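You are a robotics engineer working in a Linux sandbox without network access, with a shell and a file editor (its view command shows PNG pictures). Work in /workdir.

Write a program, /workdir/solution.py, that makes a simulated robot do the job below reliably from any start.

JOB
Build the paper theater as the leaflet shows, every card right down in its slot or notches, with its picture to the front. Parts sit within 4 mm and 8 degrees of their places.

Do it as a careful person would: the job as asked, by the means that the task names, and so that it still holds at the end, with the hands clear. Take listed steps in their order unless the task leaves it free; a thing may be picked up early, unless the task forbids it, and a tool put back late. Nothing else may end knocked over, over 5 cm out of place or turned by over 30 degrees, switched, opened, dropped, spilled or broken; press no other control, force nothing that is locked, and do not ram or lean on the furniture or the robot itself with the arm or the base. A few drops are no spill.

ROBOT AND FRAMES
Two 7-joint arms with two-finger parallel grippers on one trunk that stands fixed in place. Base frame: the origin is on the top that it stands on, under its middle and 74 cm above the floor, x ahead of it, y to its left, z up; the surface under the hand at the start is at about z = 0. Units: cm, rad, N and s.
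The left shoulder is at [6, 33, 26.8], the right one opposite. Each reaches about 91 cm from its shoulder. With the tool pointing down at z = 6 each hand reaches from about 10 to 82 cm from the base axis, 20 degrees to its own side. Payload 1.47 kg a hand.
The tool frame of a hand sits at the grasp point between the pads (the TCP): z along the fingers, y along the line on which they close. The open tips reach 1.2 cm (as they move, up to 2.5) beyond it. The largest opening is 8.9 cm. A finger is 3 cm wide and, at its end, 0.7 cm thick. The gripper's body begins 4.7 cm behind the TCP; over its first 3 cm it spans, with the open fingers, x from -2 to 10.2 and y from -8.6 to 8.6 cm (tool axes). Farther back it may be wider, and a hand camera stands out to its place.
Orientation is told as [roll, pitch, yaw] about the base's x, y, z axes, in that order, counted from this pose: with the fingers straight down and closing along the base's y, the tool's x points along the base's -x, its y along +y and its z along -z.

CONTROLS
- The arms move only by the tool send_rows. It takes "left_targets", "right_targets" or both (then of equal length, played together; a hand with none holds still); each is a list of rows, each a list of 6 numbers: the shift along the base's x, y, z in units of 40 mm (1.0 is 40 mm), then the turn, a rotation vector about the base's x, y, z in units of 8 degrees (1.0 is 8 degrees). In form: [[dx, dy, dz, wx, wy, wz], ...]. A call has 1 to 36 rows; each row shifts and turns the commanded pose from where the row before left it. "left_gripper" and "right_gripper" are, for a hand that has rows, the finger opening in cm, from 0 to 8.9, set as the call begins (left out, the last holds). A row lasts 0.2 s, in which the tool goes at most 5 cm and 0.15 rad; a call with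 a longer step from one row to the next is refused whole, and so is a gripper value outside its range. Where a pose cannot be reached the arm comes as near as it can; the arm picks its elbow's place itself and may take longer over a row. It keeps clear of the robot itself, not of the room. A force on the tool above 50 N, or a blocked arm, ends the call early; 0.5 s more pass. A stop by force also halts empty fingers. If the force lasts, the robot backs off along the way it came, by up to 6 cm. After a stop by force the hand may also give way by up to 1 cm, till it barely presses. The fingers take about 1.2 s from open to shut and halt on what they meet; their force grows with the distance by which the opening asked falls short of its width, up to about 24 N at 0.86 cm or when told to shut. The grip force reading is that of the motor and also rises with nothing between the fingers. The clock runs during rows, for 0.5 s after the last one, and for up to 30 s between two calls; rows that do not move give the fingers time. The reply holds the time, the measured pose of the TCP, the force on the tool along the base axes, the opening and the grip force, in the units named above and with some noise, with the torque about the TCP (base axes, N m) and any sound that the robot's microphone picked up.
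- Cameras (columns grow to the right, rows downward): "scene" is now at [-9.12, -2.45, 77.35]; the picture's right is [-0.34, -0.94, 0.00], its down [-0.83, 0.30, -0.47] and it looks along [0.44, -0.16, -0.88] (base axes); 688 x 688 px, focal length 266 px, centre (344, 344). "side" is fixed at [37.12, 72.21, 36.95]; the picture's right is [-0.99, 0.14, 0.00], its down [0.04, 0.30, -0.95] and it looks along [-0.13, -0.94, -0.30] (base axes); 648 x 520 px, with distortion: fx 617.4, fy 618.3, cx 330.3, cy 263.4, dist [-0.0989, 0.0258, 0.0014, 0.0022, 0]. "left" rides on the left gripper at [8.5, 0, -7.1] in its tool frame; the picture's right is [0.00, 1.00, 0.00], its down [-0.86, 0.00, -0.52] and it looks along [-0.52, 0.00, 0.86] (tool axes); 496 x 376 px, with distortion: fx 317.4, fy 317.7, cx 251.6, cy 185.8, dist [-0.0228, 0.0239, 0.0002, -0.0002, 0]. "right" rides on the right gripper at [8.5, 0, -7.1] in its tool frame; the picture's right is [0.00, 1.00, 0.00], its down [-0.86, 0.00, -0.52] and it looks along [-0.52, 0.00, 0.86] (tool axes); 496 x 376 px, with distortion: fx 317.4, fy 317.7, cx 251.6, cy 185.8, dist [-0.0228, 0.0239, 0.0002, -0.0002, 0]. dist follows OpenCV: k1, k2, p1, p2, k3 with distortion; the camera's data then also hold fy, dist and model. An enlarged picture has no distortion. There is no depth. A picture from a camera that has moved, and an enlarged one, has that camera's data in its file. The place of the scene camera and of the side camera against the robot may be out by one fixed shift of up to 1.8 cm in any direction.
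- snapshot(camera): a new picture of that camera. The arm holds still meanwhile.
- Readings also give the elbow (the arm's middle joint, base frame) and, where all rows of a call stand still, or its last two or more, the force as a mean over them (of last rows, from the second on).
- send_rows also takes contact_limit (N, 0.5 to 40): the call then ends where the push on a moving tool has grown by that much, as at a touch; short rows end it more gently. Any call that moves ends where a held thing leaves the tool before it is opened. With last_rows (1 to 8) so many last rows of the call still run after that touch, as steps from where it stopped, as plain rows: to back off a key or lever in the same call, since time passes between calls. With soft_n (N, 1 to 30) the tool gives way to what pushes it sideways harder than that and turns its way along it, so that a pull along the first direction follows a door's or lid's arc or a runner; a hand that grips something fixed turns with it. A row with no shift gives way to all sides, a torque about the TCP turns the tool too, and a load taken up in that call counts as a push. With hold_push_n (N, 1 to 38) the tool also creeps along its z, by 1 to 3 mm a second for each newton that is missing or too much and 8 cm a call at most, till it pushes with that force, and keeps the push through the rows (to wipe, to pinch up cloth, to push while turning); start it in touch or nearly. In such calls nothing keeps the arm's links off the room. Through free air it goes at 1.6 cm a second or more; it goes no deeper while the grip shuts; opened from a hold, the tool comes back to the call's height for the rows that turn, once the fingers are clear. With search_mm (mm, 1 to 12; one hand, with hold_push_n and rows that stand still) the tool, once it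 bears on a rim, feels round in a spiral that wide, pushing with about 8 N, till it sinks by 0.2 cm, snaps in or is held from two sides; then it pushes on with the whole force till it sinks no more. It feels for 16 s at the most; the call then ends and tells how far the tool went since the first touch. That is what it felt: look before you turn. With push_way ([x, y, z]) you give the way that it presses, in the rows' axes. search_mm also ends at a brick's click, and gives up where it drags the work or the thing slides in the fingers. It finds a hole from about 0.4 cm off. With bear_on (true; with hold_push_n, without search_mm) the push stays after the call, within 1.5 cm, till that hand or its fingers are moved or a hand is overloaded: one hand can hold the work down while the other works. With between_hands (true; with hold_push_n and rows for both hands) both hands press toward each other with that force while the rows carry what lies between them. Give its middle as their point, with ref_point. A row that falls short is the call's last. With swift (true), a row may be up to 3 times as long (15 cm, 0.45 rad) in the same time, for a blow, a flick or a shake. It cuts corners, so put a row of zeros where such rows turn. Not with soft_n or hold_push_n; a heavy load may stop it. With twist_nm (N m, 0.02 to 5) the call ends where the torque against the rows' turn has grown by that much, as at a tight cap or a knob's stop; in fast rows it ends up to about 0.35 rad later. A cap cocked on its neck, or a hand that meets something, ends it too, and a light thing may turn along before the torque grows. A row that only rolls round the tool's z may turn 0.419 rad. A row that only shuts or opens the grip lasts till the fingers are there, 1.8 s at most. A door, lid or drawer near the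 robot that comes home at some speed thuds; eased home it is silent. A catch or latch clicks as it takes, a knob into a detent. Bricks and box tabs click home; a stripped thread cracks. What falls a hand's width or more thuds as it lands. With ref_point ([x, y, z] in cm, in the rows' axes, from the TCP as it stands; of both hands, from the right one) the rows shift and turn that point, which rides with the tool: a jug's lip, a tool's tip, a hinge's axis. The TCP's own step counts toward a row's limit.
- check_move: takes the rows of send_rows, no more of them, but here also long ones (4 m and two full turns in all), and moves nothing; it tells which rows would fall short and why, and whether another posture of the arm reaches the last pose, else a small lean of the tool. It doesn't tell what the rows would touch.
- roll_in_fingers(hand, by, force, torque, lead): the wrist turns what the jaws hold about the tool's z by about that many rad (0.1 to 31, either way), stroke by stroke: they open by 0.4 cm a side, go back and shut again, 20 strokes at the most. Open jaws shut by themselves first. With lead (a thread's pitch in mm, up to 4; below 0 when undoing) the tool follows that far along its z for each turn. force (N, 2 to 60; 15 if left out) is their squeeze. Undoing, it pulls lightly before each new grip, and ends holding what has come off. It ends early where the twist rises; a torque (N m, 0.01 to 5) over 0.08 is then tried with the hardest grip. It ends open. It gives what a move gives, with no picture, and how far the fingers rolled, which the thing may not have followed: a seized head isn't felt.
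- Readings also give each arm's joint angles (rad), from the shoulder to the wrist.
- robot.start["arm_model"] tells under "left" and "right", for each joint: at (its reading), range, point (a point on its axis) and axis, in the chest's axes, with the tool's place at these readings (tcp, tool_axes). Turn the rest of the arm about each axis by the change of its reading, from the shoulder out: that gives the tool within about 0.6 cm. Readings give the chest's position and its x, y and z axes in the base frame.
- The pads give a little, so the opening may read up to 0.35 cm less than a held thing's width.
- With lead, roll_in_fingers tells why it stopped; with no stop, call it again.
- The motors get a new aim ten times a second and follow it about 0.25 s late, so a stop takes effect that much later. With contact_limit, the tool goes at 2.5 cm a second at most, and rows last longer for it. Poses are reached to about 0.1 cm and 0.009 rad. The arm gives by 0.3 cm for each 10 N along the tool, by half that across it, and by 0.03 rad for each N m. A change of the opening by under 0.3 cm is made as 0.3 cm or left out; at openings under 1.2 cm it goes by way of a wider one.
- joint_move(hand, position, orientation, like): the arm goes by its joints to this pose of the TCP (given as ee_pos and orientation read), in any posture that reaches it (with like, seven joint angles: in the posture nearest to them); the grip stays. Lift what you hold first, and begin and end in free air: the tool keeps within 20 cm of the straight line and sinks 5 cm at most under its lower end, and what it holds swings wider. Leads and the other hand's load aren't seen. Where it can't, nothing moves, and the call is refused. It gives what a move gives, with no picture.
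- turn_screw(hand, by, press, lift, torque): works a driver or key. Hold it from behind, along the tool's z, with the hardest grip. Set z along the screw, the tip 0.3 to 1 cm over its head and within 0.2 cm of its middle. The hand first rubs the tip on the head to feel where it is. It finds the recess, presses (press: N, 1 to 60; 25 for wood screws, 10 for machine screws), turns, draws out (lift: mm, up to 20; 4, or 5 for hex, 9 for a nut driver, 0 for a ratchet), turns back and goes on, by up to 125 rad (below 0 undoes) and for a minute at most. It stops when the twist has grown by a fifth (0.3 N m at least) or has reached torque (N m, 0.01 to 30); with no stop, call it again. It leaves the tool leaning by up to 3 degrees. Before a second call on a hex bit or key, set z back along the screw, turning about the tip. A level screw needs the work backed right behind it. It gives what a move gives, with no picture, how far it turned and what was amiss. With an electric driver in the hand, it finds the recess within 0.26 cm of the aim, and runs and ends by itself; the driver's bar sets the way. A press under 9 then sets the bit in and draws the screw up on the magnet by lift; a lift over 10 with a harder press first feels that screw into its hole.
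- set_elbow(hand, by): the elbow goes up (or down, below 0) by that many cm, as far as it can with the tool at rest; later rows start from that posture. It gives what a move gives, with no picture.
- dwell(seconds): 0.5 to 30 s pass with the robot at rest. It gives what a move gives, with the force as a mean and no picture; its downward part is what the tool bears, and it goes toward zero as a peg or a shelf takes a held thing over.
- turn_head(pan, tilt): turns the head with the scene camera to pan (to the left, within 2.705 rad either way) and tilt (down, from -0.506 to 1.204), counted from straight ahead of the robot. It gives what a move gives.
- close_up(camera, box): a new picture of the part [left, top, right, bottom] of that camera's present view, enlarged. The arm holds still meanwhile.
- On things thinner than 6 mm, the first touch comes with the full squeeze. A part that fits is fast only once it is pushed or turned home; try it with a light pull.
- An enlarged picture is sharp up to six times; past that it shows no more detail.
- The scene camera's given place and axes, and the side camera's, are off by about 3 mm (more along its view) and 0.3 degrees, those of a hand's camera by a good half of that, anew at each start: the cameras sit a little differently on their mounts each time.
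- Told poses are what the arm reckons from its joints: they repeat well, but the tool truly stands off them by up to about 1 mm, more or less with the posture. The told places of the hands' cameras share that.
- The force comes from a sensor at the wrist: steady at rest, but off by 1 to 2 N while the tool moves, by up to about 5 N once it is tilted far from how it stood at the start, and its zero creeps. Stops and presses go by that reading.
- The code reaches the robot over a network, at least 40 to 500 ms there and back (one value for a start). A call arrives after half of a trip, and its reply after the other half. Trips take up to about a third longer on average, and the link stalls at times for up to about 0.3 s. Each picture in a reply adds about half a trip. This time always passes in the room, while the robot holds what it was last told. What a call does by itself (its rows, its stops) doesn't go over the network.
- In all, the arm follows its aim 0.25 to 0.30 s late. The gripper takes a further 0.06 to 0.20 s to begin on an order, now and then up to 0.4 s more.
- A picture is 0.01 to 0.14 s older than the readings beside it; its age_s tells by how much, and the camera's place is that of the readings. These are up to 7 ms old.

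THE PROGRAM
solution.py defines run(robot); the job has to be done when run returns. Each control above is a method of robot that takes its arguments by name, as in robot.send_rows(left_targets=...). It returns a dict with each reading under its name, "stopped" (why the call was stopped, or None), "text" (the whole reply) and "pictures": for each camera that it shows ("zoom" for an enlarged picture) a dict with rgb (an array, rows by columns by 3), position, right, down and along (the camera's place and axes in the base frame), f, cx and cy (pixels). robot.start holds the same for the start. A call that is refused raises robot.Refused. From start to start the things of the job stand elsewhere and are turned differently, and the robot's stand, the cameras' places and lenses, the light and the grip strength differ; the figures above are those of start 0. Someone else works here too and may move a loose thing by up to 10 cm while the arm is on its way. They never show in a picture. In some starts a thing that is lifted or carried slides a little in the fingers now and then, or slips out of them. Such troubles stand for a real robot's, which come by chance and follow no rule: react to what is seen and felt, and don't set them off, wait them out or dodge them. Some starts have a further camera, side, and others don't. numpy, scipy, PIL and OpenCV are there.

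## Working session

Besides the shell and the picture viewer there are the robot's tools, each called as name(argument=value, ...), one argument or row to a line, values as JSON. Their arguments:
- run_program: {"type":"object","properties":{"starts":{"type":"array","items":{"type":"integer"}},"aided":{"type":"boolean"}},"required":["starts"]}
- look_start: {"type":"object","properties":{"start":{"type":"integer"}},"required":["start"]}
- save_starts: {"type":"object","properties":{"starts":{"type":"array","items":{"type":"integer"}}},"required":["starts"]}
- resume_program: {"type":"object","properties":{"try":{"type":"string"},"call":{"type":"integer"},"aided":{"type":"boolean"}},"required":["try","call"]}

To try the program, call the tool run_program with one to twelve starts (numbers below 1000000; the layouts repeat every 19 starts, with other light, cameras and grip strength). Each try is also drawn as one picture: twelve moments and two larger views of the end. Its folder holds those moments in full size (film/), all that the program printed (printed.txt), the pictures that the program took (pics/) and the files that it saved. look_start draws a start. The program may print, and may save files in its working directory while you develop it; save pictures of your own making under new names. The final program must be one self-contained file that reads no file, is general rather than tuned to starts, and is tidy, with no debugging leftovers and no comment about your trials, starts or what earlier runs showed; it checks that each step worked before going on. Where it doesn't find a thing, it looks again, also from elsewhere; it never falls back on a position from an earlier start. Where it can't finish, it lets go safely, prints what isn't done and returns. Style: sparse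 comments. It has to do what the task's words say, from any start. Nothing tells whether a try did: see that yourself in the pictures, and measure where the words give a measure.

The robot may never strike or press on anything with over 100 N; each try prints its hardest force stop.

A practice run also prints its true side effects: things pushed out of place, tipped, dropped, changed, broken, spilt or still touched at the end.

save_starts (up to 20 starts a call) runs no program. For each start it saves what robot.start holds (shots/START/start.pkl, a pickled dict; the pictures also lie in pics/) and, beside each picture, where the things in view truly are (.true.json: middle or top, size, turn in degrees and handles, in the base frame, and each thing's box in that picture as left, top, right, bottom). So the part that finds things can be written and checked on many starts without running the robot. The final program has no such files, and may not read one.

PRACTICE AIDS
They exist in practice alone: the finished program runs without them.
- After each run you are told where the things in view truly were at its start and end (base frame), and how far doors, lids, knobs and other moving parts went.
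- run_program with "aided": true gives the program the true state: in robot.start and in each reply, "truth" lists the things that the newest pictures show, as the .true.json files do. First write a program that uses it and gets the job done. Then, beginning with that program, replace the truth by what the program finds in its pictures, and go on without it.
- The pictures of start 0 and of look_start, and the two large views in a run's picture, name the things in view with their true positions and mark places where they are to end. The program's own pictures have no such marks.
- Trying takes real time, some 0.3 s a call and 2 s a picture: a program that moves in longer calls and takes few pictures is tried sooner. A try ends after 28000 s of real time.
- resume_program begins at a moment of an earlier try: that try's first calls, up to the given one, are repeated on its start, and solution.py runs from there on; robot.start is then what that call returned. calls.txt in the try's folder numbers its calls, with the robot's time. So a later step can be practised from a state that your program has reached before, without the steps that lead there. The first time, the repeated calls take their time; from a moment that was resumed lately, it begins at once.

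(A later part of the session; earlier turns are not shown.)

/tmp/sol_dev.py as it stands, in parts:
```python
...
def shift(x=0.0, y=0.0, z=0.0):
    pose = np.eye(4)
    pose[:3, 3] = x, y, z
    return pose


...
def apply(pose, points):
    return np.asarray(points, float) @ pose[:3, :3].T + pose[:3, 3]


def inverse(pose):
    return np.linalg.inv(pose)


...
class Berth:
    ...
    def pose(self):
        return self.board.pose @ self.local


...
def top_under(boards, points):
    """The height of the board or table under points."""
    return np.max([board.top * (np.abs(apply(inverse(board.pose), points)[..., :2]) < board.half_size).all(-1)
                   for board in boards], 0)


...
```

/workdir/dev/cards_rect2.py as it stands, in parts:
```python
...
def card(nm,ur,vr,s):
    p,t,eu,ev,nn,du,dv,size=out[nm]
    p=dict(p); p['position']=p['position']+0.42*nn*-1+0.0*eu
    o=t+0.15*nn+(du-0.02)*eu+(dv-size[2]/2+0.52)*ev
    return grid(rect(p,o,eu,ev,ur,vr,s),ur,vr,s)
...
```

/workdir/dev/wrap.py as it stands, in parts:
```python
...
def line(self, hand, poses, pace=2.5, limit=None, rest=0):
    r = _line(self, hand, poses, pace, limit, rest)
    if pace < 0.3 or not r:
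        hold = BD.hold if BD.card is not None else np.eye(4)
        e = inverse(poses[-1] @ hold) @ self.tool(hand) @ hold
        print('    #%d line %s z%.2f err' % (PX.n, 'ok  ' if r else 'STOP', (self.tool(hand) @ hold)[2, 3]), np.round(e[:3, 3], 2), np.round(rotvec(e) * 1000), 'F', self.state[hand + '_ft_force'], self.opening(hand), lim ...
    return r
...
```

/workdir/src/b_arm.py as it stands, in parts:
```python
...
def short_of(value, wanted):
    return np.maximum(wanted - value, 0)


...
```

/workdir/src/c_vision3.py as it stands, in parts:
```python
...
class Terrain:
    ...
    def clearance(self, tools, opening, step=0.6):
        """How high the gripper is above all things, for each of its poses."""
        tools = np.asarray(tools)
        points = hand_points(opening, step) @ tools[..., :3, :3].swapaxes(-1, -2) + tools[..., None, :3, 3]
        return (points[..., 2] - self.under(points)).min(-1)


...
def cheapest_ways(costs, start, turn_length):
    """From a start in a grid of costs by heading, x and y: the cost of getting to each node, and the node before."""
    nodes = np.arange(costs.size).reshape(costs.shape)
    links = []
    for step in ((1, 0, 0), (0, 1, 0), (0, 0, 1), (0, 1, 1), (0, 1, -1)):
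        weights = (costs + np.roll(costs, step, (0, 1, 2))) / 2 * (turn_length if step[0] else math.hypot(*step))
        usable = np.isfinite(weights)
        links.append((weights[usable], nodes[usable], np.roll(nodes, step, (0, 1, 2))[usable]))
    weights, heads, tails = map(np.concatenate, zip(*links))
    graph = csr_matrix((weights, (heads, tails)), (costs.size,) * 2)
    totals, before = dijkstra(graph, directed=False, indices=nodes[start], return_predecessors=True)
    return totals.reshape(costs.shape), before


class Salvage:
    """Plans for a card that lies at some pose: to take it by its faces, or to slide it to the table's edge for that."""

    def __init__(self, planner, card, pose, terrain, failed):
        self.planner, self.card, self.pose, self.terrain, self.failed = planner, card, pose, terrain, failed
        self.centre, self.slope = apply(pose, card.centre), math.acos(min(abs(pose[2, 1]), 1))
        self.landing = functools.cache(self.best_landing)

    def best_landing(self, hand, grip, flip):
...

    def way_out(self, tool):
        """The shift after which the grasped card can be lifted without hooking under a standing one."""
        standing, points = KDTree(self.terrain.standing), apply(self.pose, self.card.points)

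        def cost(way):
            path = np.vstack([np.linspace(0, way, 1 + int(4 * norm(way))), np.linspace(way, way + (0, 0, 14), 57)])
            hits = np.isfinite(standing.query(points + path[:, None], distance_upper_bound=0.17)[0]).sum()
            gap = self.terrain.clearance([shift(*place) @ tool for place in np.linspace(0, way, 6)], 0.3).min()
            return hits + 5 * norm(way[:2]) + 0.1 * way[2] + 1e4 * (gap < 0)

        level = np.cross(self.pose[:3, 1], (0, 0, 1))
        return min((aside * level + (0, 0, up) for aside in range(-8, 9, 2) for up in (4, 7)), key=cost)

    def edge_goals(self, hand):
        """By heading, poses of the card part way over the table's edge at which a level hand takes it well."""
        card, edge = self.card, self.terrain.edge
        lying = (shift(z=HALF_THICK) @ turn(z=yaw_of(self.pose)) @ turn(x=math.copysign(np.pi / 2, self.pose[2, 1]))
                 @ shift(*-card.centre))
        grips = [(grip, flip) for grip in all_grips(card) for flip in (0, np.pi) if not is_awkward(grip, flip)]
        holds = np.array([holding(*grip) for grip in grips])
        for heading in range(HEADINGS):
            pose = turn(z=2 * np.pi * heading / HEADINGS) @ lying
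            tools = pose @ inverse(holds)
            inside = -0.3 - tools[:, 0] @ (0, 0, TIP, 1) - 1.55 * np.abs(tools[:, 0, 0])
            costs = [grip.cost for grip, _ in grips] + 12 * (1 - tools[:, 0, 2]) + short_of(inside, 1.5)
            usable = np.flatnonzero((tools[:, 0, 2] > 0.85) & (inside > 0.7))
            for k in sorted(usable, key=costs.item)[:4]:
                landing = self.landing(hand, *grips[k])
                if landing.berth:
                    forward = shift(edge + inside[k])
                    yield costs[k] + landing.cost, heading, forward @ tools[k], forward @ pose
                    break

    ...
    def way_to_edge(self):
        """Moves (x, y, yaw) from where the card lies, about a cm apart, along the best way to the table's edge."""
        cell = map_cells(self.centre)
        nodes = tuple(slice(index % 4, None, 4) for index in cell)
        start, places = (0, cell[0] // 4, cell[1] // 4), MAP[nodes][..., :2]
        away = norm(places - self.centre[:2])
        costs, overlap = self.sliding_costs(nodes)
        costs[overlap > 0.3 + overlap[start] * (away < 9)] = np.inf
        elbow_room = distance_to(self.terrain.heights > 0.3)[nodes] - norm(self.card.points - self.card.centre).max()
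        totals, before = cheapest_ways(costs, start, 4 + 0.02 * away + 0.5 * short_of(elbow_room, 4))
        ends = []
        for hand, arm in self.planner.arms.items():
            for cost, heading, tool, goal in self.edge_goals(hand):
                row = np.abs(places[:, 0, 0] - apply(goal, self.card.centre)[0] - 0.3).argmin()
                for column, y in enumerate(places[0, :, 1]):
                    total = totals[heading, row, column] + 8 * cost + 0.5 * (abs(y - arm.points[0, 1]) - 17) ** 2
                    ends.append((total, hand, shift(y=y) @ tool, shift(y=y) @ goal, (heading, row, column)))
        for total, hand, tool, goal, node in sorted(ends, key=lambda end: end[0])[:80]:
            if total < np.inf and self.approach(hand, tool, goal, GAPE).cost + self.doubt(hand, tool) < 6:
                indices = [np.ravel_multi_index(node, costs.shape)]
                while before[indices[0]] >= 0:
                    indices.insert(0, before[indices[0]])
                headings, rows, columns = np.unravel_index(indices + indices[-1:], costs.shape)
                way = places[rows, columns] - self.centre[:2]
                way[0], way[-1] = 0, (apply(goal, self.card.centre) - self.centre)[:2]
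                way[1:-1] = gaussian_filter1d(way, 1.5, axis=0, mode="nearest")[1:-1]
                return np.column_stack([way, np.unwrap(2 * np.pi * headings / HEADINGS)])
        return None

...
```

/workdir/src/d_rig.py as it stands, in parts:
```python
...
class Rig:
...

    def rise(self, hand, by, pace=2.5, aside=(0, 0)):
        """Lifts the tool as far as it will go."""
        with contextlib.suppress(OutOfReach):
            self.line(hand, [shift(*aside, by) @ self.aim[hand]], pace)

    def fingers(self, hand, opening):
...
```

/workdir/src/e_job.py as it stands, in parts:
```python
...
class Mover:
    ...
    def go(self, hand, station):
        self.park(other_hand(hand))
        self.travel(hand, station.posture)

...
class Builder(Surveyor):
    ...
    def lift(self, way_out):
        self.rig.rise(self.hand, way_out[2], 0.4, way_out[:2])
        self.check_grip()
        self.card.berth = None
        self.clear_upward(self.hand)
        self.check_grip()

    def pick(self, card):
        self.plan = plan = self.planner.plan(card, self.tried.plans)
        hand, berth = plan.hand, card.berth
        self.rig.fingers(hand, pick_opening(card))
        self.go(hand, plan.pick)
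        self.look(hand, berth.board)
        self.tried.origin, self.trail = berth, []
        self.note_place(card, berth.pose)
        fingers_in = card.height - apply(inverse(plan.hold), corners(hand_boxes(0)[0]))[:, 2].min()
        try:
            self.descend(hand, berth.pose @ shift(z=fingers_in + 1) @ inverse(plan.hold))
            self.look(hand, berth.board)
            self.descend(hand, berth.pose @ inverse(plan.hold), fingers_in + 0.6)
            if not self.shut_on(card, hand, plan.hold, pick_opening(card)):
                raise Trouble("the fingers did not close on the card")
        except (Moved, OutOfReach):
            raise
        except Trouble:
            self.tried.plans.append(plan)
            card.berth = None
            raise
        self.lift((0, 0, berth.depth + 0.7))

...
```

```bash
cd /workdir && cat dev/mk.py; sed -n 1,140p dev/wrap.py | cut -c1-220; ls dev
```

```text
#!/usr/bin/env python3
# mk.py [final] [cards=0,1] [resume=run:call] [extra=file]
import sys,glob,pickle,base64
code=''.join(open(f).read() for f in sorted(glob.glob('/workdir/src/*.py')))
a=dict(x.split('=',1) if '=' in x else (x,1) for x in sys.argv[1:])
if 'final' not in a:
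    code+=open('/workdir/dev/wrap.py').read()
    if 'cards' in a: code+="DEV['cards']=[%s]\n"%a['cards']
    if 'resume' in a:
        run,call=a['resume'].split(':'); d=pickle.load(open(f'/workdir/runs/{run}/log.pkl','rb'))
        code+="DEV['resume']=%r\nDEV['start']=%r\n"%(base64.b64encode(d['states'][int(call)]),base64.b64encode(pickle.dumps({k:d['start'][k] for k in ('arm_model',)})))
        code+="DEV['ov']=%r\n"%base64.b64encode(pickle.dumps(d['ov']))
    if 'extra' in a: code+=''.join(open(f).read() for f in a['extra'].split(','))
    if 'py' in a: code+=a['py']+'\n'
compile(code,'solution.py','exec'); open('/workdir/solution.py','w').write(code); print(len(code.splitlines()),'lines')


# ======== development wrapper (not part of the final program)
import pickle, traceback, time, base64
np.set_printoptions(precision=3, suppress=True, linewidth=220)
DEV = dict(cards=None, resume=None, extra=None)
class Proxy:
    def __init__(s, robot):
        s._r = robot; s.start = robot.start; s.Refused = robot.Refused; s.log = []; s.t = 0; s.truth = {}; s.n = 0; s.npic = 0
    def __getattr__(s, name):
        def f(**k):
            s.n += 1
            try: r = getattr(s._r, name)(**k)
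            except s.Refused as e:
                print('   REFUSED #%d' % s.n, name, k.get('hand'), np.round(k.get('like', 0), 2), e); s.log.append((s.n, name, k, {'refused': str(e)})); raise
            s.t = r.get('t', s.t)
            s.npic += len(r.get('pictures') or {})
            slim = {a: b for a, b in r.items() if a != 'pictures'}
            slim['pictures'] = {c: {a: b for a, b in p.items() if a != 'rgb'} for c, p in (r.get('pictures') or {}).items()}
            s.log.append((s.n, name, k, slim))
            if r.get('stopped') and 'as much as was asked' not in r['stopped']: print('   STOP #%d' % s.n, name, r['stopped'][:200])
            for key in r:
                if 'out of reach' in key: print('   SHORT #%d' % s.n, r[key][:150])
                if 'sound' in key or 'hear' in key: print('   SOUND #%d' % s.n, key, r[key])
            return r
        return f
def boards(b): return dict(base=b.base, sky=b.holders[0], arch=b.holders[1])
def fp(p): return '(%.2f %.2f %.2f°)' % (p[0, 3], p[1, 3], math.degrees(yaw_of(p)))
def wrap_method(cls, name, after):
    orig = getattr(cls, name)
    def f(self, *a, **k):
        try: r = orig(self, *a, **k)
        except Exception as e:
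            if not hasattr(e, 'told'): e.told = 1; print('   ! #%d %s: %s %s' % (PX.n, name, type(e).__name__, e))
            raise
        if after: after(self, r, *a, **k)
        return r
    setattr(cls, name, f)
_fit_board, _fit_card, _camera_fix = fit_board, fit_card, camera_fix
LAST = {}; FITS = []
def fit_board(view, board, pose, cards, reach):
    r = _fit_board(view, board, pose, cards, reach); LAST['b'] = (r, inverse(pose) @ r.pose, reach)
    FITS.append(('board', PX.npic, [k for k, b in boards(BD).items() if b is board][0], view.pose, pose, [(c.name, l) for c, l in cards], reach, tuple(r), np.packbits(view.clear))); return r
def fit_card(view, card, pose, *a, **k):
    r = _fit_card(view, card, pose, *a, **k); LAST['c'] = r if LAST.get('cn') != PX.n or r.quality > LAST['c'].quality else LAST['c']; LAST['cn'] = PX.n
    FITS.append(('card', PX.npic, card.name, view.pose, pose, a, k, tuple(r), np.packbits(view.clear))); return r
def camera_fix(*a):
    r = _camera_fix(*a); print('  camera_fix', r[0][:3, 3], rotvec(r[0]) * 1000, fp(r[1].pose), 'q%.2f n%d' % r[1][1:]); return r
def _look(self, r, hand, board, *a, **k):
    f, d, reach = LAST['b']; print('  #%d look %s q%.2f n%d reach %g d%s' % (PX.n, fp(board.pose), f.quality, f.count, reach, fp(d)))
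def _show(self, r, *a):
    d = inverse(self.plan.hold) @ self.hold; print('  #%d show q%.2f d' % (PX.n, LAST['c'].quality), d[[0, 2], 3], '%.2f°' % math.degrees(rotvec(d)[1]), 'raw', np.round((inverse(self.rig.tool(self.hand) @ self.plan.hold)
def _plan(self, p, card, *a):
    LAST['hold'] = p.hold; t = inverse(p.hold)
    print('== %s #%d t%.0f %s cost %.1f lean %.0f u %.1f' % (card.name, PX.n, PX.t, p.hand, p.cost, math.degrees(math.atan2(-t[0, 2], -t[2, 2])), t[0, 3]))
    STATES[PX.n] = snapshot_state(BD)
STATES = {}
def berth_state(b, c, berth):
    if berth is None: return None
    if berth in c.seats + c.rests: return (c.seats + c.rests).index(berth)
    return (b.boards.index(berth.board), berth.local, berth.depth)
def berth_from(b, c, s):
    return None if s is None else (c.seats + c.rests)[s] if isinstance(s, int) else Berth(b.boards[s[0]], s[1], s[2])
OV = {}
def snapshot_state(b):
    cur = LAST.get('cur', b.cards[0])
    if b.overview is not None and not OV:
        v = b.overview.view
        OV.update(view={k: x for k, x in v.__dict__.items() if k not in ('rgb', 'clear')}, jpg=cv2.imencode('.jpg', v.rgb.astype(np.uint8), [1, 93])[1], boards=[x.pose for x in b.boards], joints={h: b.rig.joints(h) for h
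    return pickle.dumps(dict(boards={k: v.pose for k, v in boards(b).items()}, cards=[(berth_state(b, c, c.berth), c.home, c.facing_known) for c in b.cards], mount=b.mount_error, head=b.head_error,
        trail=b.trail, cur=b.cards.index(cur), origin=berth_state(b, cur, b.tried.origin if b.tried else None), headview={k: (v if k not in ('rgb', 'clear') else None) for k, v in b.rig.head.__dict__.items()}))
def restore_state(b, blob):
    d = pickle.loads(base64.b64decode(blob)); OV.update(pickle.loads(base64.b64decode(DEV['ov'])))
    v = View(dict(PX.start['pictures']['scene'], rgb=cv2.imdecode(OV['jpg'], 1))); v.__dict__.update(OV['view'])
    for x, p in zip(b.boards, OV['boards']): x.pose = p
    joints = b.rig.joints; b.rig.joints = lambda h: OV['joints'][h]; b.overview = b.sighting(v, np.array([25, 0, 0])); b.rig.joints = joints
    for k, v in d['boards'].items(): boards(b)[k].pose = v
    for c, (s, home, fk) in zip(b.cards, d['cards']): c.berth, c.home, c.facing_known = berth_from(b, c, s), home, fk
    b.mount_error, b.head_error, b.trail = d['mount'], d['head'], d['trail']
    cur = b.cards[d['cur']]; DEV['first'] = d['cur']; DEV['origin'] = (cur, berth_from(b, cur, d['origin']))
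    b.rig.head = View(PX.start['pictures']['scene']); b.rig.head.__dict__.update({k: v for k, v in d['headview'].items() if v is not None})
_line = Rig.line
def line(self, hand, poses, pace=2.5, limit=None, rest=0):
    r = _line(self, hand, poses, pace, limit, rest)
    if pace < 0.3 or not r:
        hold = BD.hold if BD.card is not None else np.eye(4)
        e = inverse(poses[-1] @ hold) @ self.tool(hand) @ hold
        print('    #%d line %s z%.2f err' % (PX.n, 'ok  ' if r else 'STOP', (self.tool(hand) @ hold)[2, 3]), np.round(e[:3, 3], 2), np.round(rotvec(e) * 1000), 'F', self.state[hand + '_ft_force'], self.opening(hand), lim
    return r
Rig.line = line
_swing = Rig.swing
def swing(self, hand, pose, posture):
    r = _swing(self, hand, pose, posture); d = self.joints(hand) - posture
    if np.abs(d).max() > 0.4: print('    #%d swing posture off' % PX.n, d)
    return r
Rig.swing = swing
wrap_method(Builder, 'look', _look); wrap_method(Builder, 'show', _show); wrap_method(Planner, 'plan', _plan)
wrap_method(Builder, 'search', lambda s, r, v, b: r and print('  #%d found' % PX.n, b.name, fp(b.pose)))
wrap_method(Builder, 'calibrate', lambda s, r, h: print('  head', h, apply(s.head_error[h], (15, 0, 29)) - (15, 0, 29), rotvec(s.head_error[h]) * 1000))
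for _n in ('advance', 'calibrate_mount', 'find'): wrap_method(Builder, _n, None)
wrap_method(Builder, 'feed_in', lambda s, r, *a: print('  fed %.2f' % r))
wrap_method(Builder, 'press_home', lambda s, r, *a: print('  pressed'))
wrap_method(Planner, 'press_plan', lambda s, r, *a: print('  press with', r[0], 'yaw %.0f lean %.0f tip %s cost %.1f' % (math.degrees(yaw_of(r[1] @ TOOL_DOWN)), math.degrees(math.asin(-r[1][0, 2])), np.round(apply(r[1], 
def pose_text(card, p): return 'c(%.1f %.1f %.1f) n%s up%s' % (*apply(p, card.centre), np.round(p[:3, 1], 2), np.round(p[:3, 2], 2))
TRUE = {}
def true_text(card):
    key = 'notched rail' if 'rail' in card.name else card.name; ts = [t for t in BD.rig.state.get('truth', []) if t['name'].startswith(key)]
    return ' '.join('T%s y%.0f t%.0f' % (t['centre'], t['yaw'], t['tilt']) for t in ts)
_verdict = Hunt.verdict
def verdict(self, *a):
    t = time.process_time(); r = _verdict(self, *a)
    print('  #%d verdict n%d r%.2f l%.2f' % (PX.n, len(self.sightings), *r[1:]), pose_text(self.card, r[0]), 'mid', np.round(apply(r[0], (0, 0, self.card.height / 2)), 1), true_text(self.card)); FITS.append(('verdict', P
Hunt.verdict = verdict
_recover = Builder.recover
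def recover(self, card):
    STATES[PX.n] = snapshot_state(self); print('>> recover %s #%d t%.0f' % (card.name, PX.n, PX.t)); _recover(self, card)
    if card.berth: print('  berth', card.berth.board.name, fp(card.berth.local), card.facing_known)
Builder.recover = recover
def _grasp(self, g):
    if not g.plan: return print('  no grasp')
    h = inverse(g.plan.hold); print('  grasp %s c%.1f lean %.0f tip(%.1f %.1f) pitch %.0f z%s -> %s' % (g.plan.hand, g.cost, math.degrees(math.atan2(-h[0, 2], -h[2, 2])), *apply(h, (0, 0, TIP))[::2], math.degrees(math.as
wrap_method(Salvage, 'grasp', _grasp)
wrap_method(Salvage, 'slide', lambda s, r: print('  slide', r and '%s c%.1f n%d %s lean %.0f edge %.2f turn %.0f to %s' % (r.hand, r.cost, len(r.tools), 'press' if r.bears_down else 'shove', math.degrees(math.acos(min(1,
wrap_method(Rig, 'wipe', lambda s, r, h, p, f: print('    #%d wiped err' % PX.n, np.round((s.tool(h) - p[-1])[:3, 3], 2), np.round(rotvec(s.tool(h) @ inverse(p[-1])) * 1000), 'F', s.state[h + '_ft_force']))
wrap_method(Builder, 'lay_down', lambda s, r: print('  #%d laid down' % PX.n, s.trail[0]))
wrap_method(Builder, 'shut_on', lambda s, r, c, h, *a: s.tried.poses and print('  #%d shut' % PX.n, r, s.rig.opening(h), s.rig.state[h + '_ft_force']))
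wrap_method(Builder, 'survey', lambda s, r: print('  edge %.2f' % table_edge(s.overview)))
_pict = shows_a_picture
def shows_a_picture(view, card, pose):
    r = _pict(view, card, pose); print('    picture', r, 'front toward camera', view.eye(pose)[1] < 0); return r
_marks = rim_marks; MARKS = {}
def rim_marks(view, card, others):
    r = _marks(view, card, others); MARKS.setdefault(card.name, []).append(r); return r
def mark_text(v):
    a, n = sum(v); s = a / (n + 5); return '%.2f%+.2f/%d' % (s[0], s[0] - s[1:].max(), n[0])
def _astray(self, r):
    print('  #%d inspected' % PX.n, 'views %d' % max(map(len, MARKS.values()), default=0), ' '.join('%s %s' % (k.split()[0], mark_text(v)) for k, v in MARKS.items()), '! ASTRAY %s' % [(c.name, round(s[2, 0], 2), round(s[
    if r and 'truth' in self.rig.state: report(self.rig.state['truth'], 'NOW')
wrap_method(Builder, 'astray', _astray)
wrap_method(Builder, 'take_down', lambda s, r, c: print('  taken down', c.name))
an.py
brief.sh
calls.py
cards.pkl
cards_rect.py
cards_rect2.py
chk.py
chk46.py
ds.py
ed.py
fake.py
feedstat.py
keep.py
kin0.py
kin1.py
layouts.py
lib0.py
mk.py
mont.py
p1.py
p2.py
p3.py
r_find.sh
ref.pkl
rl.py
seq.py
shove_data.py
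shove_sim.py
shoves.pkl
sl.sh
slots.py
t_band.py
t_bias.py
t_cmd.py
t_cock.py
t_cock2.py
t_cock3.py
t_cock4.py
t_edge.py
t_face.py
t_fg.py
t_find.py
t_fing.py
t_fing0.py
t_fing2.py
t_glob.py
t_hb.py
t_head.py
t_held.py
t_insp.py
t_insp2.py
t_jm.py
t_plan.py
t_press.py
t_reach.py
t_reach2.py
t_ref.py
t_res.py
t_rim.py
t_route.py
t_salv.py
t_search.py
t_see.py
t_show.py
t_show2.py
t_verd.py
t_wedge.py
tr.sh
track.py
ul.py
unused.py
v_look.py
v_show.py
wrap.py
x_data.py
x_drop.py
x_fric.py
x_fric2.py
x_insp.py
x_jm.py
x_jm2.py
x_lift.py
x_pics.py
x_probe.py
x_shove.py
x_soft.py
x_step.py
x_top.py
```

```bash
cd /workdir && cat src/a_kit.py
```

```text
"""Builds the paper theater card by card, in the leaflet's order.

Lengths are in cm, angles in rad, poses are 4 x 4 matrices in the robot's base frame.
A card's or board's own frame has x to the right (seen from the front), y to the back
and z up, with the origin under its middle.
"""
import contextlib
import copy
import functools
import itertools
import math
from collections import namedtuple

import cv2
import numpy as np
from scipy.ndimage import gaussian_filter, gaussian_filter1d, maximum_filter1d, uniform_filter
from scipy.sparse import csr_matrix
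from scipy.sparse.csgraph import dijkstra
from scipy.spatial import KDTree
from scipy.spatial.transform import Rotation

HANDS = ("left", "right")
deg = math.radians


class Trouble(Exception):
    """A step did not work out."""


class GivenUp(Exception):
    """The job cannot be finished."""


class OutOfReach(Trouble):
    """An arm cannot get to a pose."""


class NotFound(Trouble):
    """A board does not show from any side."""


class Moved(Trouble):
    """A board is not where it was last seen."""

    def __init__(self, board):
        super().__init__(f"the {board.name} is not where it was")
        self.board = board


# ---------------------------------------------------------------- geometry

def shift(x=0.0, y=0.0, z=0.0):
    pose = np.eye(4)
    pose[:3, 3] = x, y, z
    return pose


def turn(x=0.0, y=0.0, z=0.0):
    pose = np.eye(4)
    pose[:3, :3] = cv2.Rodrigues(np.array([x, y, z], float))[0]
    return pose


def nudge(move):
    return shift(*move[:3]) @ turn(*move[3:])


def planar(x, y, yaw):
    return shift(x, y) @ turn(z=yaw)


def yaw_of(pose):
    return math.atan2(pose[1, 0], pose[0, 0])


def levelled(pose):
    return planar(*pose[:2, 3], yaw_of(pose))


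def wrap(angle):
    return (angle + np.pi) % (2 * np.pi) - np.pi


def are_close(pose, other, distance, angle):
    off = inverse(pose) @ other
    return norm(off[:3, 3]) < distance and norm(rotvec(off)) < angle


def apply(pose, points):
    return np.asarray(points, float) @ pose[:3, :3].T + pose[:3, 3]


def inverse(pose):
    return np.linalg.inv(pose)


def rotvec(matrix):
    return Rotation.from_matrix(matrix[..., :3, :3]).as_rotvec()


def norm(vectors):
    return np.linalg.norm(vectors, axis=-1)


def upright(outline, y=0.0):
    outline = np.asarray(outline, float)
    return np.insert(outline, 1, y, axis=-1)


def corners(box):
    return np.array([[x, y, z] for x in box[0:2] for y in box[2:4] for z in box[4:6]])


def spread_over(points, count):
    return points[np.linspace(0, len(points) - 1, count).astype(int)]


def grown(mask, size):
    return cv2.dilate(mask.astype(np.uint8), np.ones((size, size))) > 0


# ---------------------------------------------------------------- the kit

HALF_THICK = 0.15
TAB = 1.5


def mirrored(half):
    return half + [(-u, z) for u, z in half[::-1] if u]


def tab(half_width):
    return [(half_width - 0.2, 0), (half_width, 0.2), (half_width, TAB)]


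def notch(u, edge, depth, funnel):
    """A funnelled notch, counter-clockwise; depth is below 0 in a top edge."""
    way = np.sign(depth)
    side = [(0.18 + funnel, edge), (0.18, edge + way * funnel), (0.18, edge + depth)]
    return [(u - way * du, z) for du, z in side] + [(u + way * du, z) for du, z in side[::-1]]


def arc(u, z, a, b, start, end, count):
    return [(u + a * math.cos(t), z + b * math.sin(t))
            for t in np.radians(np.linspace(start, end, count))]


def tall_outline(half_tab):
    return mirrored(tab(half_tab) + [(9.5, TAB), (9.5, 14)] + notch(8, 14, -1.2, 0.3))


def hill_outline():
    crest = [(u, 6.7 + 0.8 * math.sin(math.pi * (u + 1.4) / 7.6)) for u in np.linspace(8.8, -8.8, 17)]
    foot = tab(7) + [(8.8, TAB)]
    return foot + crest + [(-u, z) for u, z in foot[::-1]]


def fence_outline():
    half = tab(6) + [(8, TAB), (8, 2.1)]
    for u in np.arange(7.5, 0, -1.25):
        half += [(u + 0.31, 2.1), (u + 0.31, 3.3), (u, 3.7), (u - 0.31, 3.3), (u - 0.31, 2.1)]
    return mirrored(half + [(0.31, 2.1), (0.31, 3.3), (0, 3.7)])


def hanger_outline(bar, ornaments):
    below = []
    for u, shape in ornaments:
        below += [(u - 0.25, bar)] + [(u + du, z) for du, z in shape] + [(u + 0.25, bar)]
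    return (notch(-8, bar, 0.5, 0.3) + below + notch(8, bar, 0.5, 0.3)
            + [(9.5, bar), (9.5, bar + 1.8), (-9.5, bar + 1.8), (-9.5, bar)])


ARCH_WINDOW = arc(0, 9.2, 7.4, 3.05, 180, 0, 15) + [(7.4, 2.35), (-7.4, 2.35)]
STAR = [(-0.25, 1.7), (-0.35, 1.5), (-1.14, 1.37), (-0.63, 0.77), (-0.7, 0), (0, 0.3),
        (0.7, 0), (0.63, 0.77), (1.14, 1.37), (0.35, 1.5), (0.25, 1.7)]
MOON = arc(0, 1.4, 1.4, 1.4, 100, 440, 18)
CLOUD = (arc(0, 1.2, 1.1, 1.1, 103, 160, 4) + arc(-1.1, 0.8, 0.8, 0.8, 90, 270, 7)
         + arc(1.2, 0.7, 0.7, 0.7, -90, 90, 7) + arc(0, 1.2, 1.1, 1.1, 12, 77, 4))
PINE = mirrored(tab(1.2) + [(1.4, TAB), (1.4, 1.9), (0.5, 1.9), (0.5, 2.5), (2.7, 2.5), (1.4, 4.3),
                            (2.2, 4.3), (1.03, 6.1), (1.6, 6.1), (0, 9.3)])
COTTAGE = mirrored(tab(2) + [(2.5, TAB), (2.5, 4.5), (3.1, 4.5), (1.9, 6.9)])
COTTAGE[7:7] = [(1.5, 6.9), (1.5, 7.7), (0.85, 7.7), (0.85, 6.9)]
HEDGEHOG = (tab(1.7) + [(2.7, TAB), (3.25, 1.8), (2.95, 2.27), (3.38, 2.72), (2.95, 3.1), (3.25, 3.55),
                        (2.7, 3.77), (2.8, 4.3), (2.2, 4.4), (2.2, 4.95), (1.3, 5.2), (0.3, 5.4),
                        (-0.7, 5.1), (-1.7, 4.3), (-3.6, 3.25), (-3.6, 2.95), (-2.4, 2.1), (-2.4, TAB)]
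            + [(-u, z) for u, z in tab(1.7)[::-1]])
TOADSTOOL = mirrored(tab(0.9) + [(1.1, TAB), (0.65, 4.1)] + arc(0, 4.1, 2.1, 2.2, 0, 82, 7))
RAIL = mirrored(notch(6, 0, 1.0, 0.4) + [(7.5, 0), (7.5, 3.4)] + notch(2.4, 3.4, -0.9, 0.28))

Grip = namedtuple("Grip", "u z lean cost")


class Board:
    """The theater's base or a card holder: a slotted block; a slot is (u, v, half length)."""

    def __init__(self, name, half_depth, top, slots):
        self.name = name
        self.half_size = (10.5, half_depth)
        self.top = top
        self.slots = slots
        self.pose = None
        self.just_found = self.vouched_for = False


class Berth:
    """Where a card stands on a board, and how deep it goes in there."""

    def __init__(self, board, local, depth):
        self.board, self.local, self.depth = board, local, depth
        self.is_slot = local[2, 3] < board.top

    @property
    def pose(self):
        return self.board.pose @ self.local


class Card:
    """A part of the kit: its shape, its berths in the holders and in the theater, and where it is now."""

    def __init__(self, name, hue, outline, rests, seats, grips, releases=(np.eye(4),), window=None):
        self.name, self.hue, self.rests, self.seats = name, hue, rests, seats
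        self.grips, self.releases = grips, releases
        self.berth, self.home, self.facing_known = rests[0], False, True
        self.stance, self.jolts = np.eye(4), 0
        self.is_like_wood = 15 < hue < 50
        self.loops = [np.array(loop, float) for loop in (outline, window) if loop]
        u, z = self.loops[0].T
        self.height, self.half_width = z.max(), np.abs(u).max()
        self.crown, self.half_foot = u[z > self.height - 0.005].mean(), np.abs(u[z < 0.05]).max()
        self.mask = mask = np.zeros((150, 200), np.uint8)
        cv2.fillPoly(mask, [np.round(loop * 10 + (100, 0)).astype(np.int32) for loop in self.loops], 1)
        self.inside, self.fine = (upright(np.argwhere(mask[::step, ::step].T) * step / 10 - (10, 0)) for step in (6, 2))
        self.centre = self.fine.mean(0)
        self.points = np.vstack([self.inside, upright(outline_samples(self.loops, 0.6)[0]), upright(self.loops[0])])
        self.tree = KDTree(self.fine)
        self.strips = []
        for row in range(0, 150, 5):
            ends = np.flatnonzero(np.diff(np.r_[0, mask[row:row + 5].any(0), 0])) / 10 - 10.05
            self.strips += [(a, b, row / 10, min(row / 10 + 0.5, self.height)) for a, b in ends.reshape(-1, 2)]

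    def mismatch(self, pose, other):
        """How far the card at one pose sticks out of itself at another."""
        return self.tree.query(apply(inverse(other) @ pose, self.points))[0].max()

    def stances(self):
        """How the card may stand in its berth: right down, raised, or cocked on either shoulder."""
        shoulder = self.half_foot + 0.7
        angles = np.minimum(np.array([0.7, 1.2]) / (2 * shoulder - 0.5), (0.16, 0.28))
        return ([shift(z=z) for z in (0, 0.7, 1.4)]
                + [shift(side * shoulder, 0, TAB) @ turn(y=side * angle) @ shift(-side * shoulder, 0, -TAB)
                   for side in (-1, 1) for angle in angles])

    def high_spot(self):
        """Where along the card a press brings it down from its stance."""
        if not self.stance[2, 0]:
            return self.crown
        return max(self.loops[0], key=lambda point: point @ (math.copysign(0.7, self.stance[2, 0]), 1))[0]


def outline_samples(loops, step, margin=0.0):
    """Evenly spread points on counter-clockwise loops, and the outward normals there."""
    points, normals = [], []
    for loop in loops:
        loop = np.asarray(loop, float)
        for a, b in zip(loop, np.roll(loop, -1, 0)):
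            length = norm(b - a)
            if length > 2 * margin + 0.05:
                along = (b - a) / length
                count = max(1, round((length - 2 * margin) / step))
                for s in margin + (np.arange(count) + 0.5) * (length - 2 * margin) / count:
                    points.append(a + s * along)
                    normals.append((along[1], -along[0]))
    return np.array(points), np.array(normals)


def top_grips(z, places=(0,), lowest=0.0, cost=0.0):
    """Finger tips at height z of the card, upright or leaning in the card's plane."""
    return [Grip(u - 0.8 * math.sin(lean), max(z, lowest + 1.55 * abs(math.sin(lean))), lean,
                 cost + 0.25 * abs(u - places[0]) + 2.7 * abs(lean))
            for u in places for lean in np.radians([0, 15, -15, 28, -28, 40, -40])]


def end_grips(height_left, height_right):
    """Leaning grips at a card's ends, which keep the knuckles beside a taller neighbour."""
    return [Grip(side * u, z, side * deg(lean), cost)
            for u, lean, cost in ((8.3, 36, 0), (7.8, 45, 0.5), (8.5, 30, 0.35))
            for side, z in ((-1, height_left), (1, height_right))]


def part_way(depth, tilt):
    """Where the night sky leaves the knuckles no room, a card is let go part way in, tilted forward."""
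    return shift(z=TAB) @ turn(x=deg(tilt)) @ shift(z=-depth)


def make_kit():
    """The base, the two holders, and the cards in the leaflet's order."""
    base = Board("theater base", 7.6, 2.2, [(0, 6, 8.17), (0, 3.6, 7.17), (-4.6, 1.2, 1.37), (3.4, 1.2, 2.17),
                                            (-1.2, -1.2, 1.87), (5.6, -1.2, 1.07), (0, -3.6, 6.17), (0, -6, 7.67)])
    rows = [(0, v, 9.97) for v in (-7.2, -3.6, 0, 3.6, 7.2)]
    one, two = (Board(f"holder of the {tallest}", 8.8, 1.8, rows) for tallest in ("night sky", "stage arch"))

    def packed(holder, u, v):
        return [Berth(holder, shift(u, v, 0.5) @ turn(z=yaw), 1.3) for yaw in (0, np.pi)]

    def slot(u, v):
        return [Berth(base, shift(u, v, 0.7), TAB)]

    def across(u):
        return [Berth(base, shift(u, 0, 12.5) @ turn(z=deg(yaw)), 2.2) for yaw in (90, -90)]

    def hung(v, z):
        return [Berth(base, shift(0, v, z), 1.4)]

    rail_grips = top_grips(1.7, (0, 4.4, -4.4), 1.6)
    return base, (one, two), [
        Card("night sky", 228, tall_outline(8), packed(one, 0, 7.2), slot(0, 6),
             top_grips(8.8) + top_grips(11.3, cost=4)),
        Card("hill", 165, hill_outline(), packed(two, 0, 3.6) + packed(one, 0, 7.2), slot(0, 3.6),
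             end_grips(4.1, 3.7) + top_grips(6.7, (2.4,), cost=1), (np.eye(4), part_way(0.45, 7))),
        Card("pine tree", 125, PINE, packed(one, 5.2, 0), slot(-4.6, 1.2), top_grips(7.5), [part_way(0.8, 2)]),
        Card("cottage", 25, COTTAGE, packed(two, 4, -3.6), slot(3.4, 1.2), top_grips(5.4), [part_way(0.55, 5)]),
        Card("hedgehog", 22, HEDGEHOG, packed(one, -4.2, 0), slot(-1.2, -1.2), top_grips(3.2, (0.5,))),
        Card("toadstool", 10, TOADSTOOL, packed(two, -5, -3.6), slot(5.6, -1.2), top_grips(4.1)),
        Card("fence", 95, fence_outline(), packed(one, 0, -7.2), slot(0, -3.6), top_grips(1.85, (0, 3.75, -3.75), 1.8)),
        Card("stage arch", 345, tall_outline(7.5), packed(two, 0, 7.2), slot(0, -6),
             top_grips(10.3) + top_grips(11.6, cost=4), window=ARCH_WINDOW),
        Card("left rail", 32, RAIL, packed(two, 0, -7.2), across(-8), rail_grips),
        Card("right rail", 32, RAIL, packed(one, 0, -3.6), across(8), rail_grips),
        Card("moon hanger", 48, hanger_outline(5.2, ((-2.6, STAR), (3, MOON))), packed(one, 0, 3.6),
             hung(2.4, 9.3), top_grips(3.4)),
        Card("cloud hanger", 262, hanger_outline(3.9, ((-4.8, CLOUD), (4.8, CLOUD))), packed(two, 0, 0),
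             hung(-2.4, 10.6), top_grips(2.1, lowest=1.8)),
    ]
```

```bash
cd /workdir && python3 - <<'E'
import sys
sys.path.insert(0,'dev'); from ed import *
s=open('src/c_vision3.py').read()
a=s.index('    def way_out(self, tool):'); b=s.index('    def edge_goals(self, hand):')
new='''    def way_out(self, tool):
        """Shifts that thread the grasped card out from under standing ones, and up."""
        level = np.cross(self.pose[:3, 1], (0, 0, 1))
        shifts = 0.35 * np.moveaxis(np.mgrid[-45:46, -20:42], 0, -1) @ (level, (0, 0, 1))
        standing, rim = apply(inverse(self.pose), self.terrain.standing), apply(self.pose, self.card.points)

        def cost(way):
            own_way = way @ self.pose[:3, :3]
            in_plane = standing[np.abs(standing[:, 1] - own_way[1]) < 0.17] - own_way
            gap = self.card.tree.query(in_plane, distance_upper_bound=0.8)[0].min(initial=0.8)
            sunk = (top_under(self.terrain.boards, rim + way) - rim[:, 2] - way[2]).max()
            is_barred = sunk > 0.3 or self.terrain.clearance(shift(*way) @ tool, 0.3) < 0
            return 1 + 60 * short_of(gap, 0.8) ** 3 + 200 * is_barred

        costs = np.full((1, *shifts.shape[:2]), np.inf)
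        costs[0, 1:, 1:] = np.apply_along_axis(cost, 2, shifts[1:, 1:])
        totals, before = cheapest_ways(costs, (0, 45, 20), 1)
        return shifts[way_back(before, costs.shape, (0, totals[0, :, -1].argmin(), shifts.shape[1] - 1))[1:]]

'''
open('src/c_vision3.py','w').write(s[:a]+new+s[b:])
sub('c_vision3.py','''    return totals.reshape(costs.shape), before

''','''    return totals.reshape(costs.shape), before


def way_back(before, shape, node):
    """The indices of the nodes from the start to this one."""
    way = [np.ravel_multi_index(node, shape)]
    while before[way[0]] >= 0:
        way.insert(0, before[way[0]])
    return np.unravel_index(way + way[-1:], shape)

''')
sub('c_vision3.py','''                indices = [np.ravel_multi_index(node, costs.shape)]
                while before[indices[0]] >= 0:
                    indices.insert(0, before[indices[0]])
                headings, rows, columns = np.unravel_index(indices + indices[-1:], costs.shape)
''','''                headings, rows, columns = way_back(before, costs.shape, node)
''')
sub('d_rig.py','''    def rise(self, hand, by, pace=2.5, aside=(0, 0)):
        """Lifts the tool as far as it will go."""
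        with contextlib.suppress(OutOfReach):
            self.line(hand, [shift(*aside, by) @ self.aim[hand]], pace)
''','''    def follow(self, hand, shifts, pace):
        """Takes the tool through shifts from its place, as far as it will go."""
        with contextlib.suppress(OutOfReach):
            self.line(hand, [shift(*way) @ self.aim[hand] for way in shifts], pace)

    def rise(self, hand, by, pace=2.5):
        self.follow(hand, [(0, 0, by)], pace)
''')
sub('e_job.py','''        self.rig.rise(self.hand, way_out[2], 0.4, way_out[:2])
''','''        self.rig.follow(self.hand, way_out, 0.4)
''')
sub('e_job.py','self.lift((0, 0, berth.depth + 0.7))','self.lift([(0, 0, berth.depth + 0.7)])')
E
grep -n "def top_under" -A12 src/*.py; grep -n "def short_of" -A4 src/*.py; grep -n "def hand_boxes" -A28 src/b_arm.py; sed -n 140,200p dev/wrap.py | cut -c1-260; sed -n 1,40p dev/t_salv.py | cut -c1-220; cat dev/x_drop.py
```

```text
src/c_vision2.py:286:def top_under(boards, points):
src/c_vision2.py-287-    """The height of the board or table under points."""
src/c_vision2.py-288-    return np.max([board.top * (np.abs(apply(inverse(board.pose), points)[..., :2]) < board.half_size).all(-1)
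src/c_vision2.py-289-                   for board in boards], 0)
src/b_arm.py:132:def short_of(value, wanted):
src/b_arm.py-133-    return np.maximum(wanted - value, 0)
src/b_arm.py-134-
src/b_arm.py-135-
src/b_arm.py-136-Station = namedtuple("Station", "cost low posture")
30:def hand_boxes(opening):
31-    """Boxes (x, x, y, y, z, z) round the gripper, in the tool frame."""
32-    gap = opening / 2
33-    sided = [(1.55, 0, 0.72, -1.6, TIP), (0.8, 0.7, 1.4, -1.9, 1.55), (1.4, 0.3, 1.7, -2.2, -1.6),
34-             (0.9, 1.2, 2.3, -2.8, -2.1), (1.4, 0.3, 2.0, -4.7, -2.2), (0.9, 1.8, 3.0, -4.2, -2.8),
35-             (0.65, 2.8, 5.25, -6, -3.45)]
36-    boxes = [(-x, x, *sorted((side * (gap + inner), side * (gap + outer))), back, front)
37-             for x, inner, outer, back, front in sided for side in (-1, 1)]
38-    return np.array(boxes + [(-2.2, 2.2, -5.1, 5.1, -5.7, -4.7), (-2.7, 2.7, -5.1, 5.1, -10, -5.7),
39-                             (-3.7, 3.7, -4.9, 4.9, -19, -10),
40-                             (-5.8, -3, -2, 2, -11.9, -8.2), (7.6, 11, -1.3, 1.3, -9.9, -6.5),
41-                             (3, 9, -0.6, 0.6, -12.8, -9)])
42-
43-
44-def knuckles(opening):
45-    return np.array([(0, side * (opening / 2 + 5.25), -4.7) for side in (-1, 1)])
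46-
47-
48-def box_distance(boxes, points):
49-    """The least distance from any of the points to any of the boxes; below 0 inside."""
50-    out = np.maximum(boxes[:, 0::2] - points[:, None], points[:, None] - boxes[:, 1::2])
51-    return (norm(np.maximum(out, 0)) + np.minimum(out.max(-1), 0)).min(initial=99.0)
52-
53-
54-def sphere_gap(a, b):
55-    """For each posture, the least gap between two sets of spheres (x, y, z, radius)."""
56-    p, q = a[..., :3], b[..., :3]
57-    distance = np.sqrt(np.abs((p * p).sum(-1)[..., None] + (q * q).sum(-1)[..., None, :] - 2 * p @ q.swapaxes(-1, -2)))
58-    return (distance - a[..., :, None, 3] - b[..., None, :, 3]).min((-1, -2))
wrap_method(Builder, 'take_down', lambda s, r, c: print('  taken down', c.name))
def report(truth, tag='TRUTH'):
    b = [t for t in truth if t['name'] == 'theater base']
    if not b: return print('NO BASE IN TRUTH')
    pose = planar(*b[0]['centre'][:2], deg(b[0]['yaw'])); out = []; bad = 0
    mine = BD.base.pose
    if mine is not None and abs(wrap(yaw_of(mine) - yaw_of(pose))) < deg(0.7) and norm((mine - pose)[:2, 3]) < 0.15: pose = planar(*b[0]['centre'][:2], yaw_of(mine))
    for c in BD.cards:
        want = apply(c.seats[0].local, (0, 0, c.height / 2)); key = 'notched rail' if 'rail' in c.name else c.name
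        ts = [t for t in truth if t['name'].startswith(key)]
        if not ts: out.append(c.name + ' ?'); continue
        t = min(ts, key=lambda t: norm(apply(inverse(pose), t['centre']) - want)); e = apply(inverse(pose), t['centre']) - want
        a = math.degrees(wrap(deg(t['yaw']) - yaw_of(pose @ c.seats[0].local))); a = (a + 90) % 180 - 90 if 'rail' in c.name else a
        ok = norm(e) < 0.4 and abs(a) < 8 and t['tilt'] < 8; bad += not ok
        out.append('%s%s %.2f %.2f %.2f y%.0f t%d' % ('' if ok else 'BAD ', c.name.split()[0], *e, a, t['tilt']))
    print(tag + ' bad=%d:' % bad, ' | '.join(out))
_init = Builder.__init__
def init(self, robot):
    global BD
    _init(self, robot); BD = self
    if DEV['resume']:
        restore_state(self, DEV['resume']); self.prepare = self.inspect if DEV.get('inspect') else lambda: None
    for i, c in enumerate(self.cards):
        if DEV['cards'] is not None and i not in DEV['cards']: c.jolts = 99
Builder.__init__ = init
_advance = Builder.advance
def advance(self, card):
    LAST['cur'] = card
    if DEV.get('origin') and DEV['origin'][0] is card: self.tried.origin = DEV.pop('origin')[1] or self.tried.origin
    r = _advance(self, card)
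    if r and DEV['extra']: DEV['extra'](self, card)
    return r
Builder.advance = advance
_run = run
def run(robot):
    global PX
    PX = Proxy(robot)
    if DEV['resume'] and 'arm_model' not in robot.start: PX.start = {**pickle.loads(base64.b64decode(DEV['start'])), **{k: v for k, v in robot.start.items() if k != 'pictures'}}
    if DEV['resume']: PX.start = dict(PX.start); PX.start['pictures'] = {'scene': dict(rgb=np.zeros((688, 688, 3), np.uint8), right=[1,0,0], down=[0,1,0], along=[0,0,1], position=[0,0,0], f=1, cx=1, cy=1)}
    t0 = time.process_time(); import sys; out = sys.stdout; sys.stdout = open('log.txt', 'w', buffering=1)
    try: _run(PX)
    except Trouble as e: print('GAVE UP', e)
    except Exception: traceback.print_exc(file=__import__('sys').stdout)
    finally:
        try:
            BD.head_view(apply(BD.base.pose, corners((-12, 12, -10, 10, 0, 17))), 'left')
            if 'truth' in BD.rig.state: report(BD.rig.state['truth'])
        except Exception: traceback.print_exc(file=__import__('sys').stdout)
        print('END t%.0f calls %d pics %d cpu %.0f' % (PX.t, PX.n, PX.npic, time.process_time() - t0))
        sys.stdout = out; print(' '.join(l[:60].strip() for l in open('log.txt') if l.startswith(('TRUTH bad', 'Not fin', 'Traceback', 'END')))[:200])
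        pickle.dump(dict(log=PX.log, states=STATES, ov=OV, fits=FITS, start={k: v for k, v in PX.start.items() if k != 'pictures'}), open('log.pkl', 'wb'))
import sys; KEYS=sys.argv[1:]; sys.argv=['','x']; sys.path.insert(0,'/workdir/dev')
from t_find import *
REF={**pickle.load(open('/workdir/dev/ref.pkl','rb'))}; ims=[]
for key in KEYS or keys:
    d=D[key]; base,H,C,card=world(S,d); P=S.Planner(d['start'],base,C); _,boards,sg=sightings(d,(-1,0,1)); pose=REF[key]; t=time.time()
    T=S.Terrain(boards,[c for c in C if c.berth],[overview(d)]+sg,S.apply(pose,card.fine)); sv=S.Salvage(P,card,pose,T,[]); t1=time.time()
    g=sv.grasp(); t2=time.time(); txt='-'
    if g.plan:
        h=S.inverse(g.plan.hold); pit=np.degrees(np.arcsin((S.inverse(pose)@g.tool)[1,2]))
        txt='%s c%.1f lean %.0f tip(%.1f %.1f) pitch %.0f -> %s'%(g.plan.hand,g.cost,np.degrees(np.arctan2(-h[0,2],-h[2,2])),*S.apply(h,(0,0,S.TIP))[::2],pit,g.plan.landing.berth and g.plan.landing.berth.board.name[:7])
    s=sv.slide() if not(g.plan and g.plan.landing.berth) else None
    print(key,card.name[:7],'edge %.2f'%T.edge,txt,'| slide',s and '%s c%.1f n%d press%d lean %.0f'%(s.hand,s.cost,len(s.tools),s.bears_down,np.degrees(np.arccos(-s.tools[0][2,2]))),'t %.1f %.1f %.1f'%(t1-t,t2-t1,time.ti
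    if not(g.plan and g.plan.landing.berth):
        im=np.clip(60+T.heights*12,0,255).astype(np.uint8)[...,None].repeat(3,2); m=sv.way_to_edge() if abs(pose[2,1])>0.75 else None
        pl=lambda p,c: cv2.polylines(im,[np.array(S.map_cells(S.apply(p,S.upright(card.loops[0])))[::-1]).T.astype(np.int32).copy()],True,c,1)
        for M in (sv.motions(m)[::-4] if m is not None else []): pl(M@pose,(0,200,255))
        pl(pose,(0,0,255))
        if s:
            pl(s.tools[-1]@S.inverse(s.tools[1-s.bears_down])@pose,(0,255,0))
            for T_ in s.tools[[0,-1]]: cv2.polylines(im,[np.array(S.map_cells(S.apply(T_,[(-1.5,-.7,S.TIP),(1.5,-.7,S.TIP),(1.5,.7,S.TIP),(-1.5,.7,S.TIP)]))[::-1]).T.astype(np.int32).copy()],True,(255,0,255) if s.bears_d
        im=im[30:370,70:540][::-1,::-1].copy(); cv2.putText(im,key,(2,14),0,0.5,(0,0,255)); ims.append(im)
pickle.dump(ims,open('/tmp/ims%d.pkl'%(len(KEYS)%2),'wb'))

RNG = np.random.default_rng()
def let_slip(b, toward=None):
    h = b.hand; row = np.zeros(6)
    if toward is not None:
        way = toward[:3, 3] - b.rig.tool(h)[:3, 3]; row[:3] = way / max(norm(way), 8) * RNG.uniform(1, 3.5) / 4
    b.rig.rows(h, [row] * 3, **{h + '_gripper': 0.62}); b.rig.aim[h] = b.rig.tool(h)
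    b.rig.rows(h, [np.zeros(6)] * 3); b.rig.fingers(h, 0)
    b.check_grip()
def maybe_drop(b, stage, posture=None):
    if b.card is None or DROPS.get(b.card.name, (None,))[0] != stage: return
    _, f = DROPS.pop(b.card.name); h = b.hand; print('  HARNESS drop', stage, '%.2f' % f)
    if stage == 'lift':
        lowest = b.planner.gaps(h, b.rig.joints(h)[None], b.load(h))[2][0]
        b.rig.rise(h, (CRUISE - lowest) * (0.45 + 0.55 * f)); return let_slip(b)
    q = b.rig.joints(h); arm = b.planner.arms[h]
    _travel(b, h, q + f * (posture - q)); let_slip(b, arm.tool_poses((q + min(f + 0.2, 1) * (posture - q))[None])[0])
_travel, _clear = Builder.travel, Builder.clear_upward
def travel(self, hand, posture):
    if self.load(hand) is not None:
        maybe_drop(self, 'show' if any(np.allclose(s.posture, posture) for s in self.planner.show_stations(hand, self.load(hand))) else 'base', posture)
    return _travel(self, hand, posture)
def clear_upward(self, hand):
    if self.load(hand) is not None: maybe_drop(self, 'lift')
    return _clear(self, hand)
Builder.travel, Builder.clear_upward = travel, clear_upward
NAMES = [c.name for c in make_kit()[2]]
def random_drops(names, p=(0.4, 0.3, 0.3)): return {n: (RNG.choice(['lift', 'show', 'base'], p=p), RNG.uniform(0, 1)) for n in names}
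DROPS = {}
```

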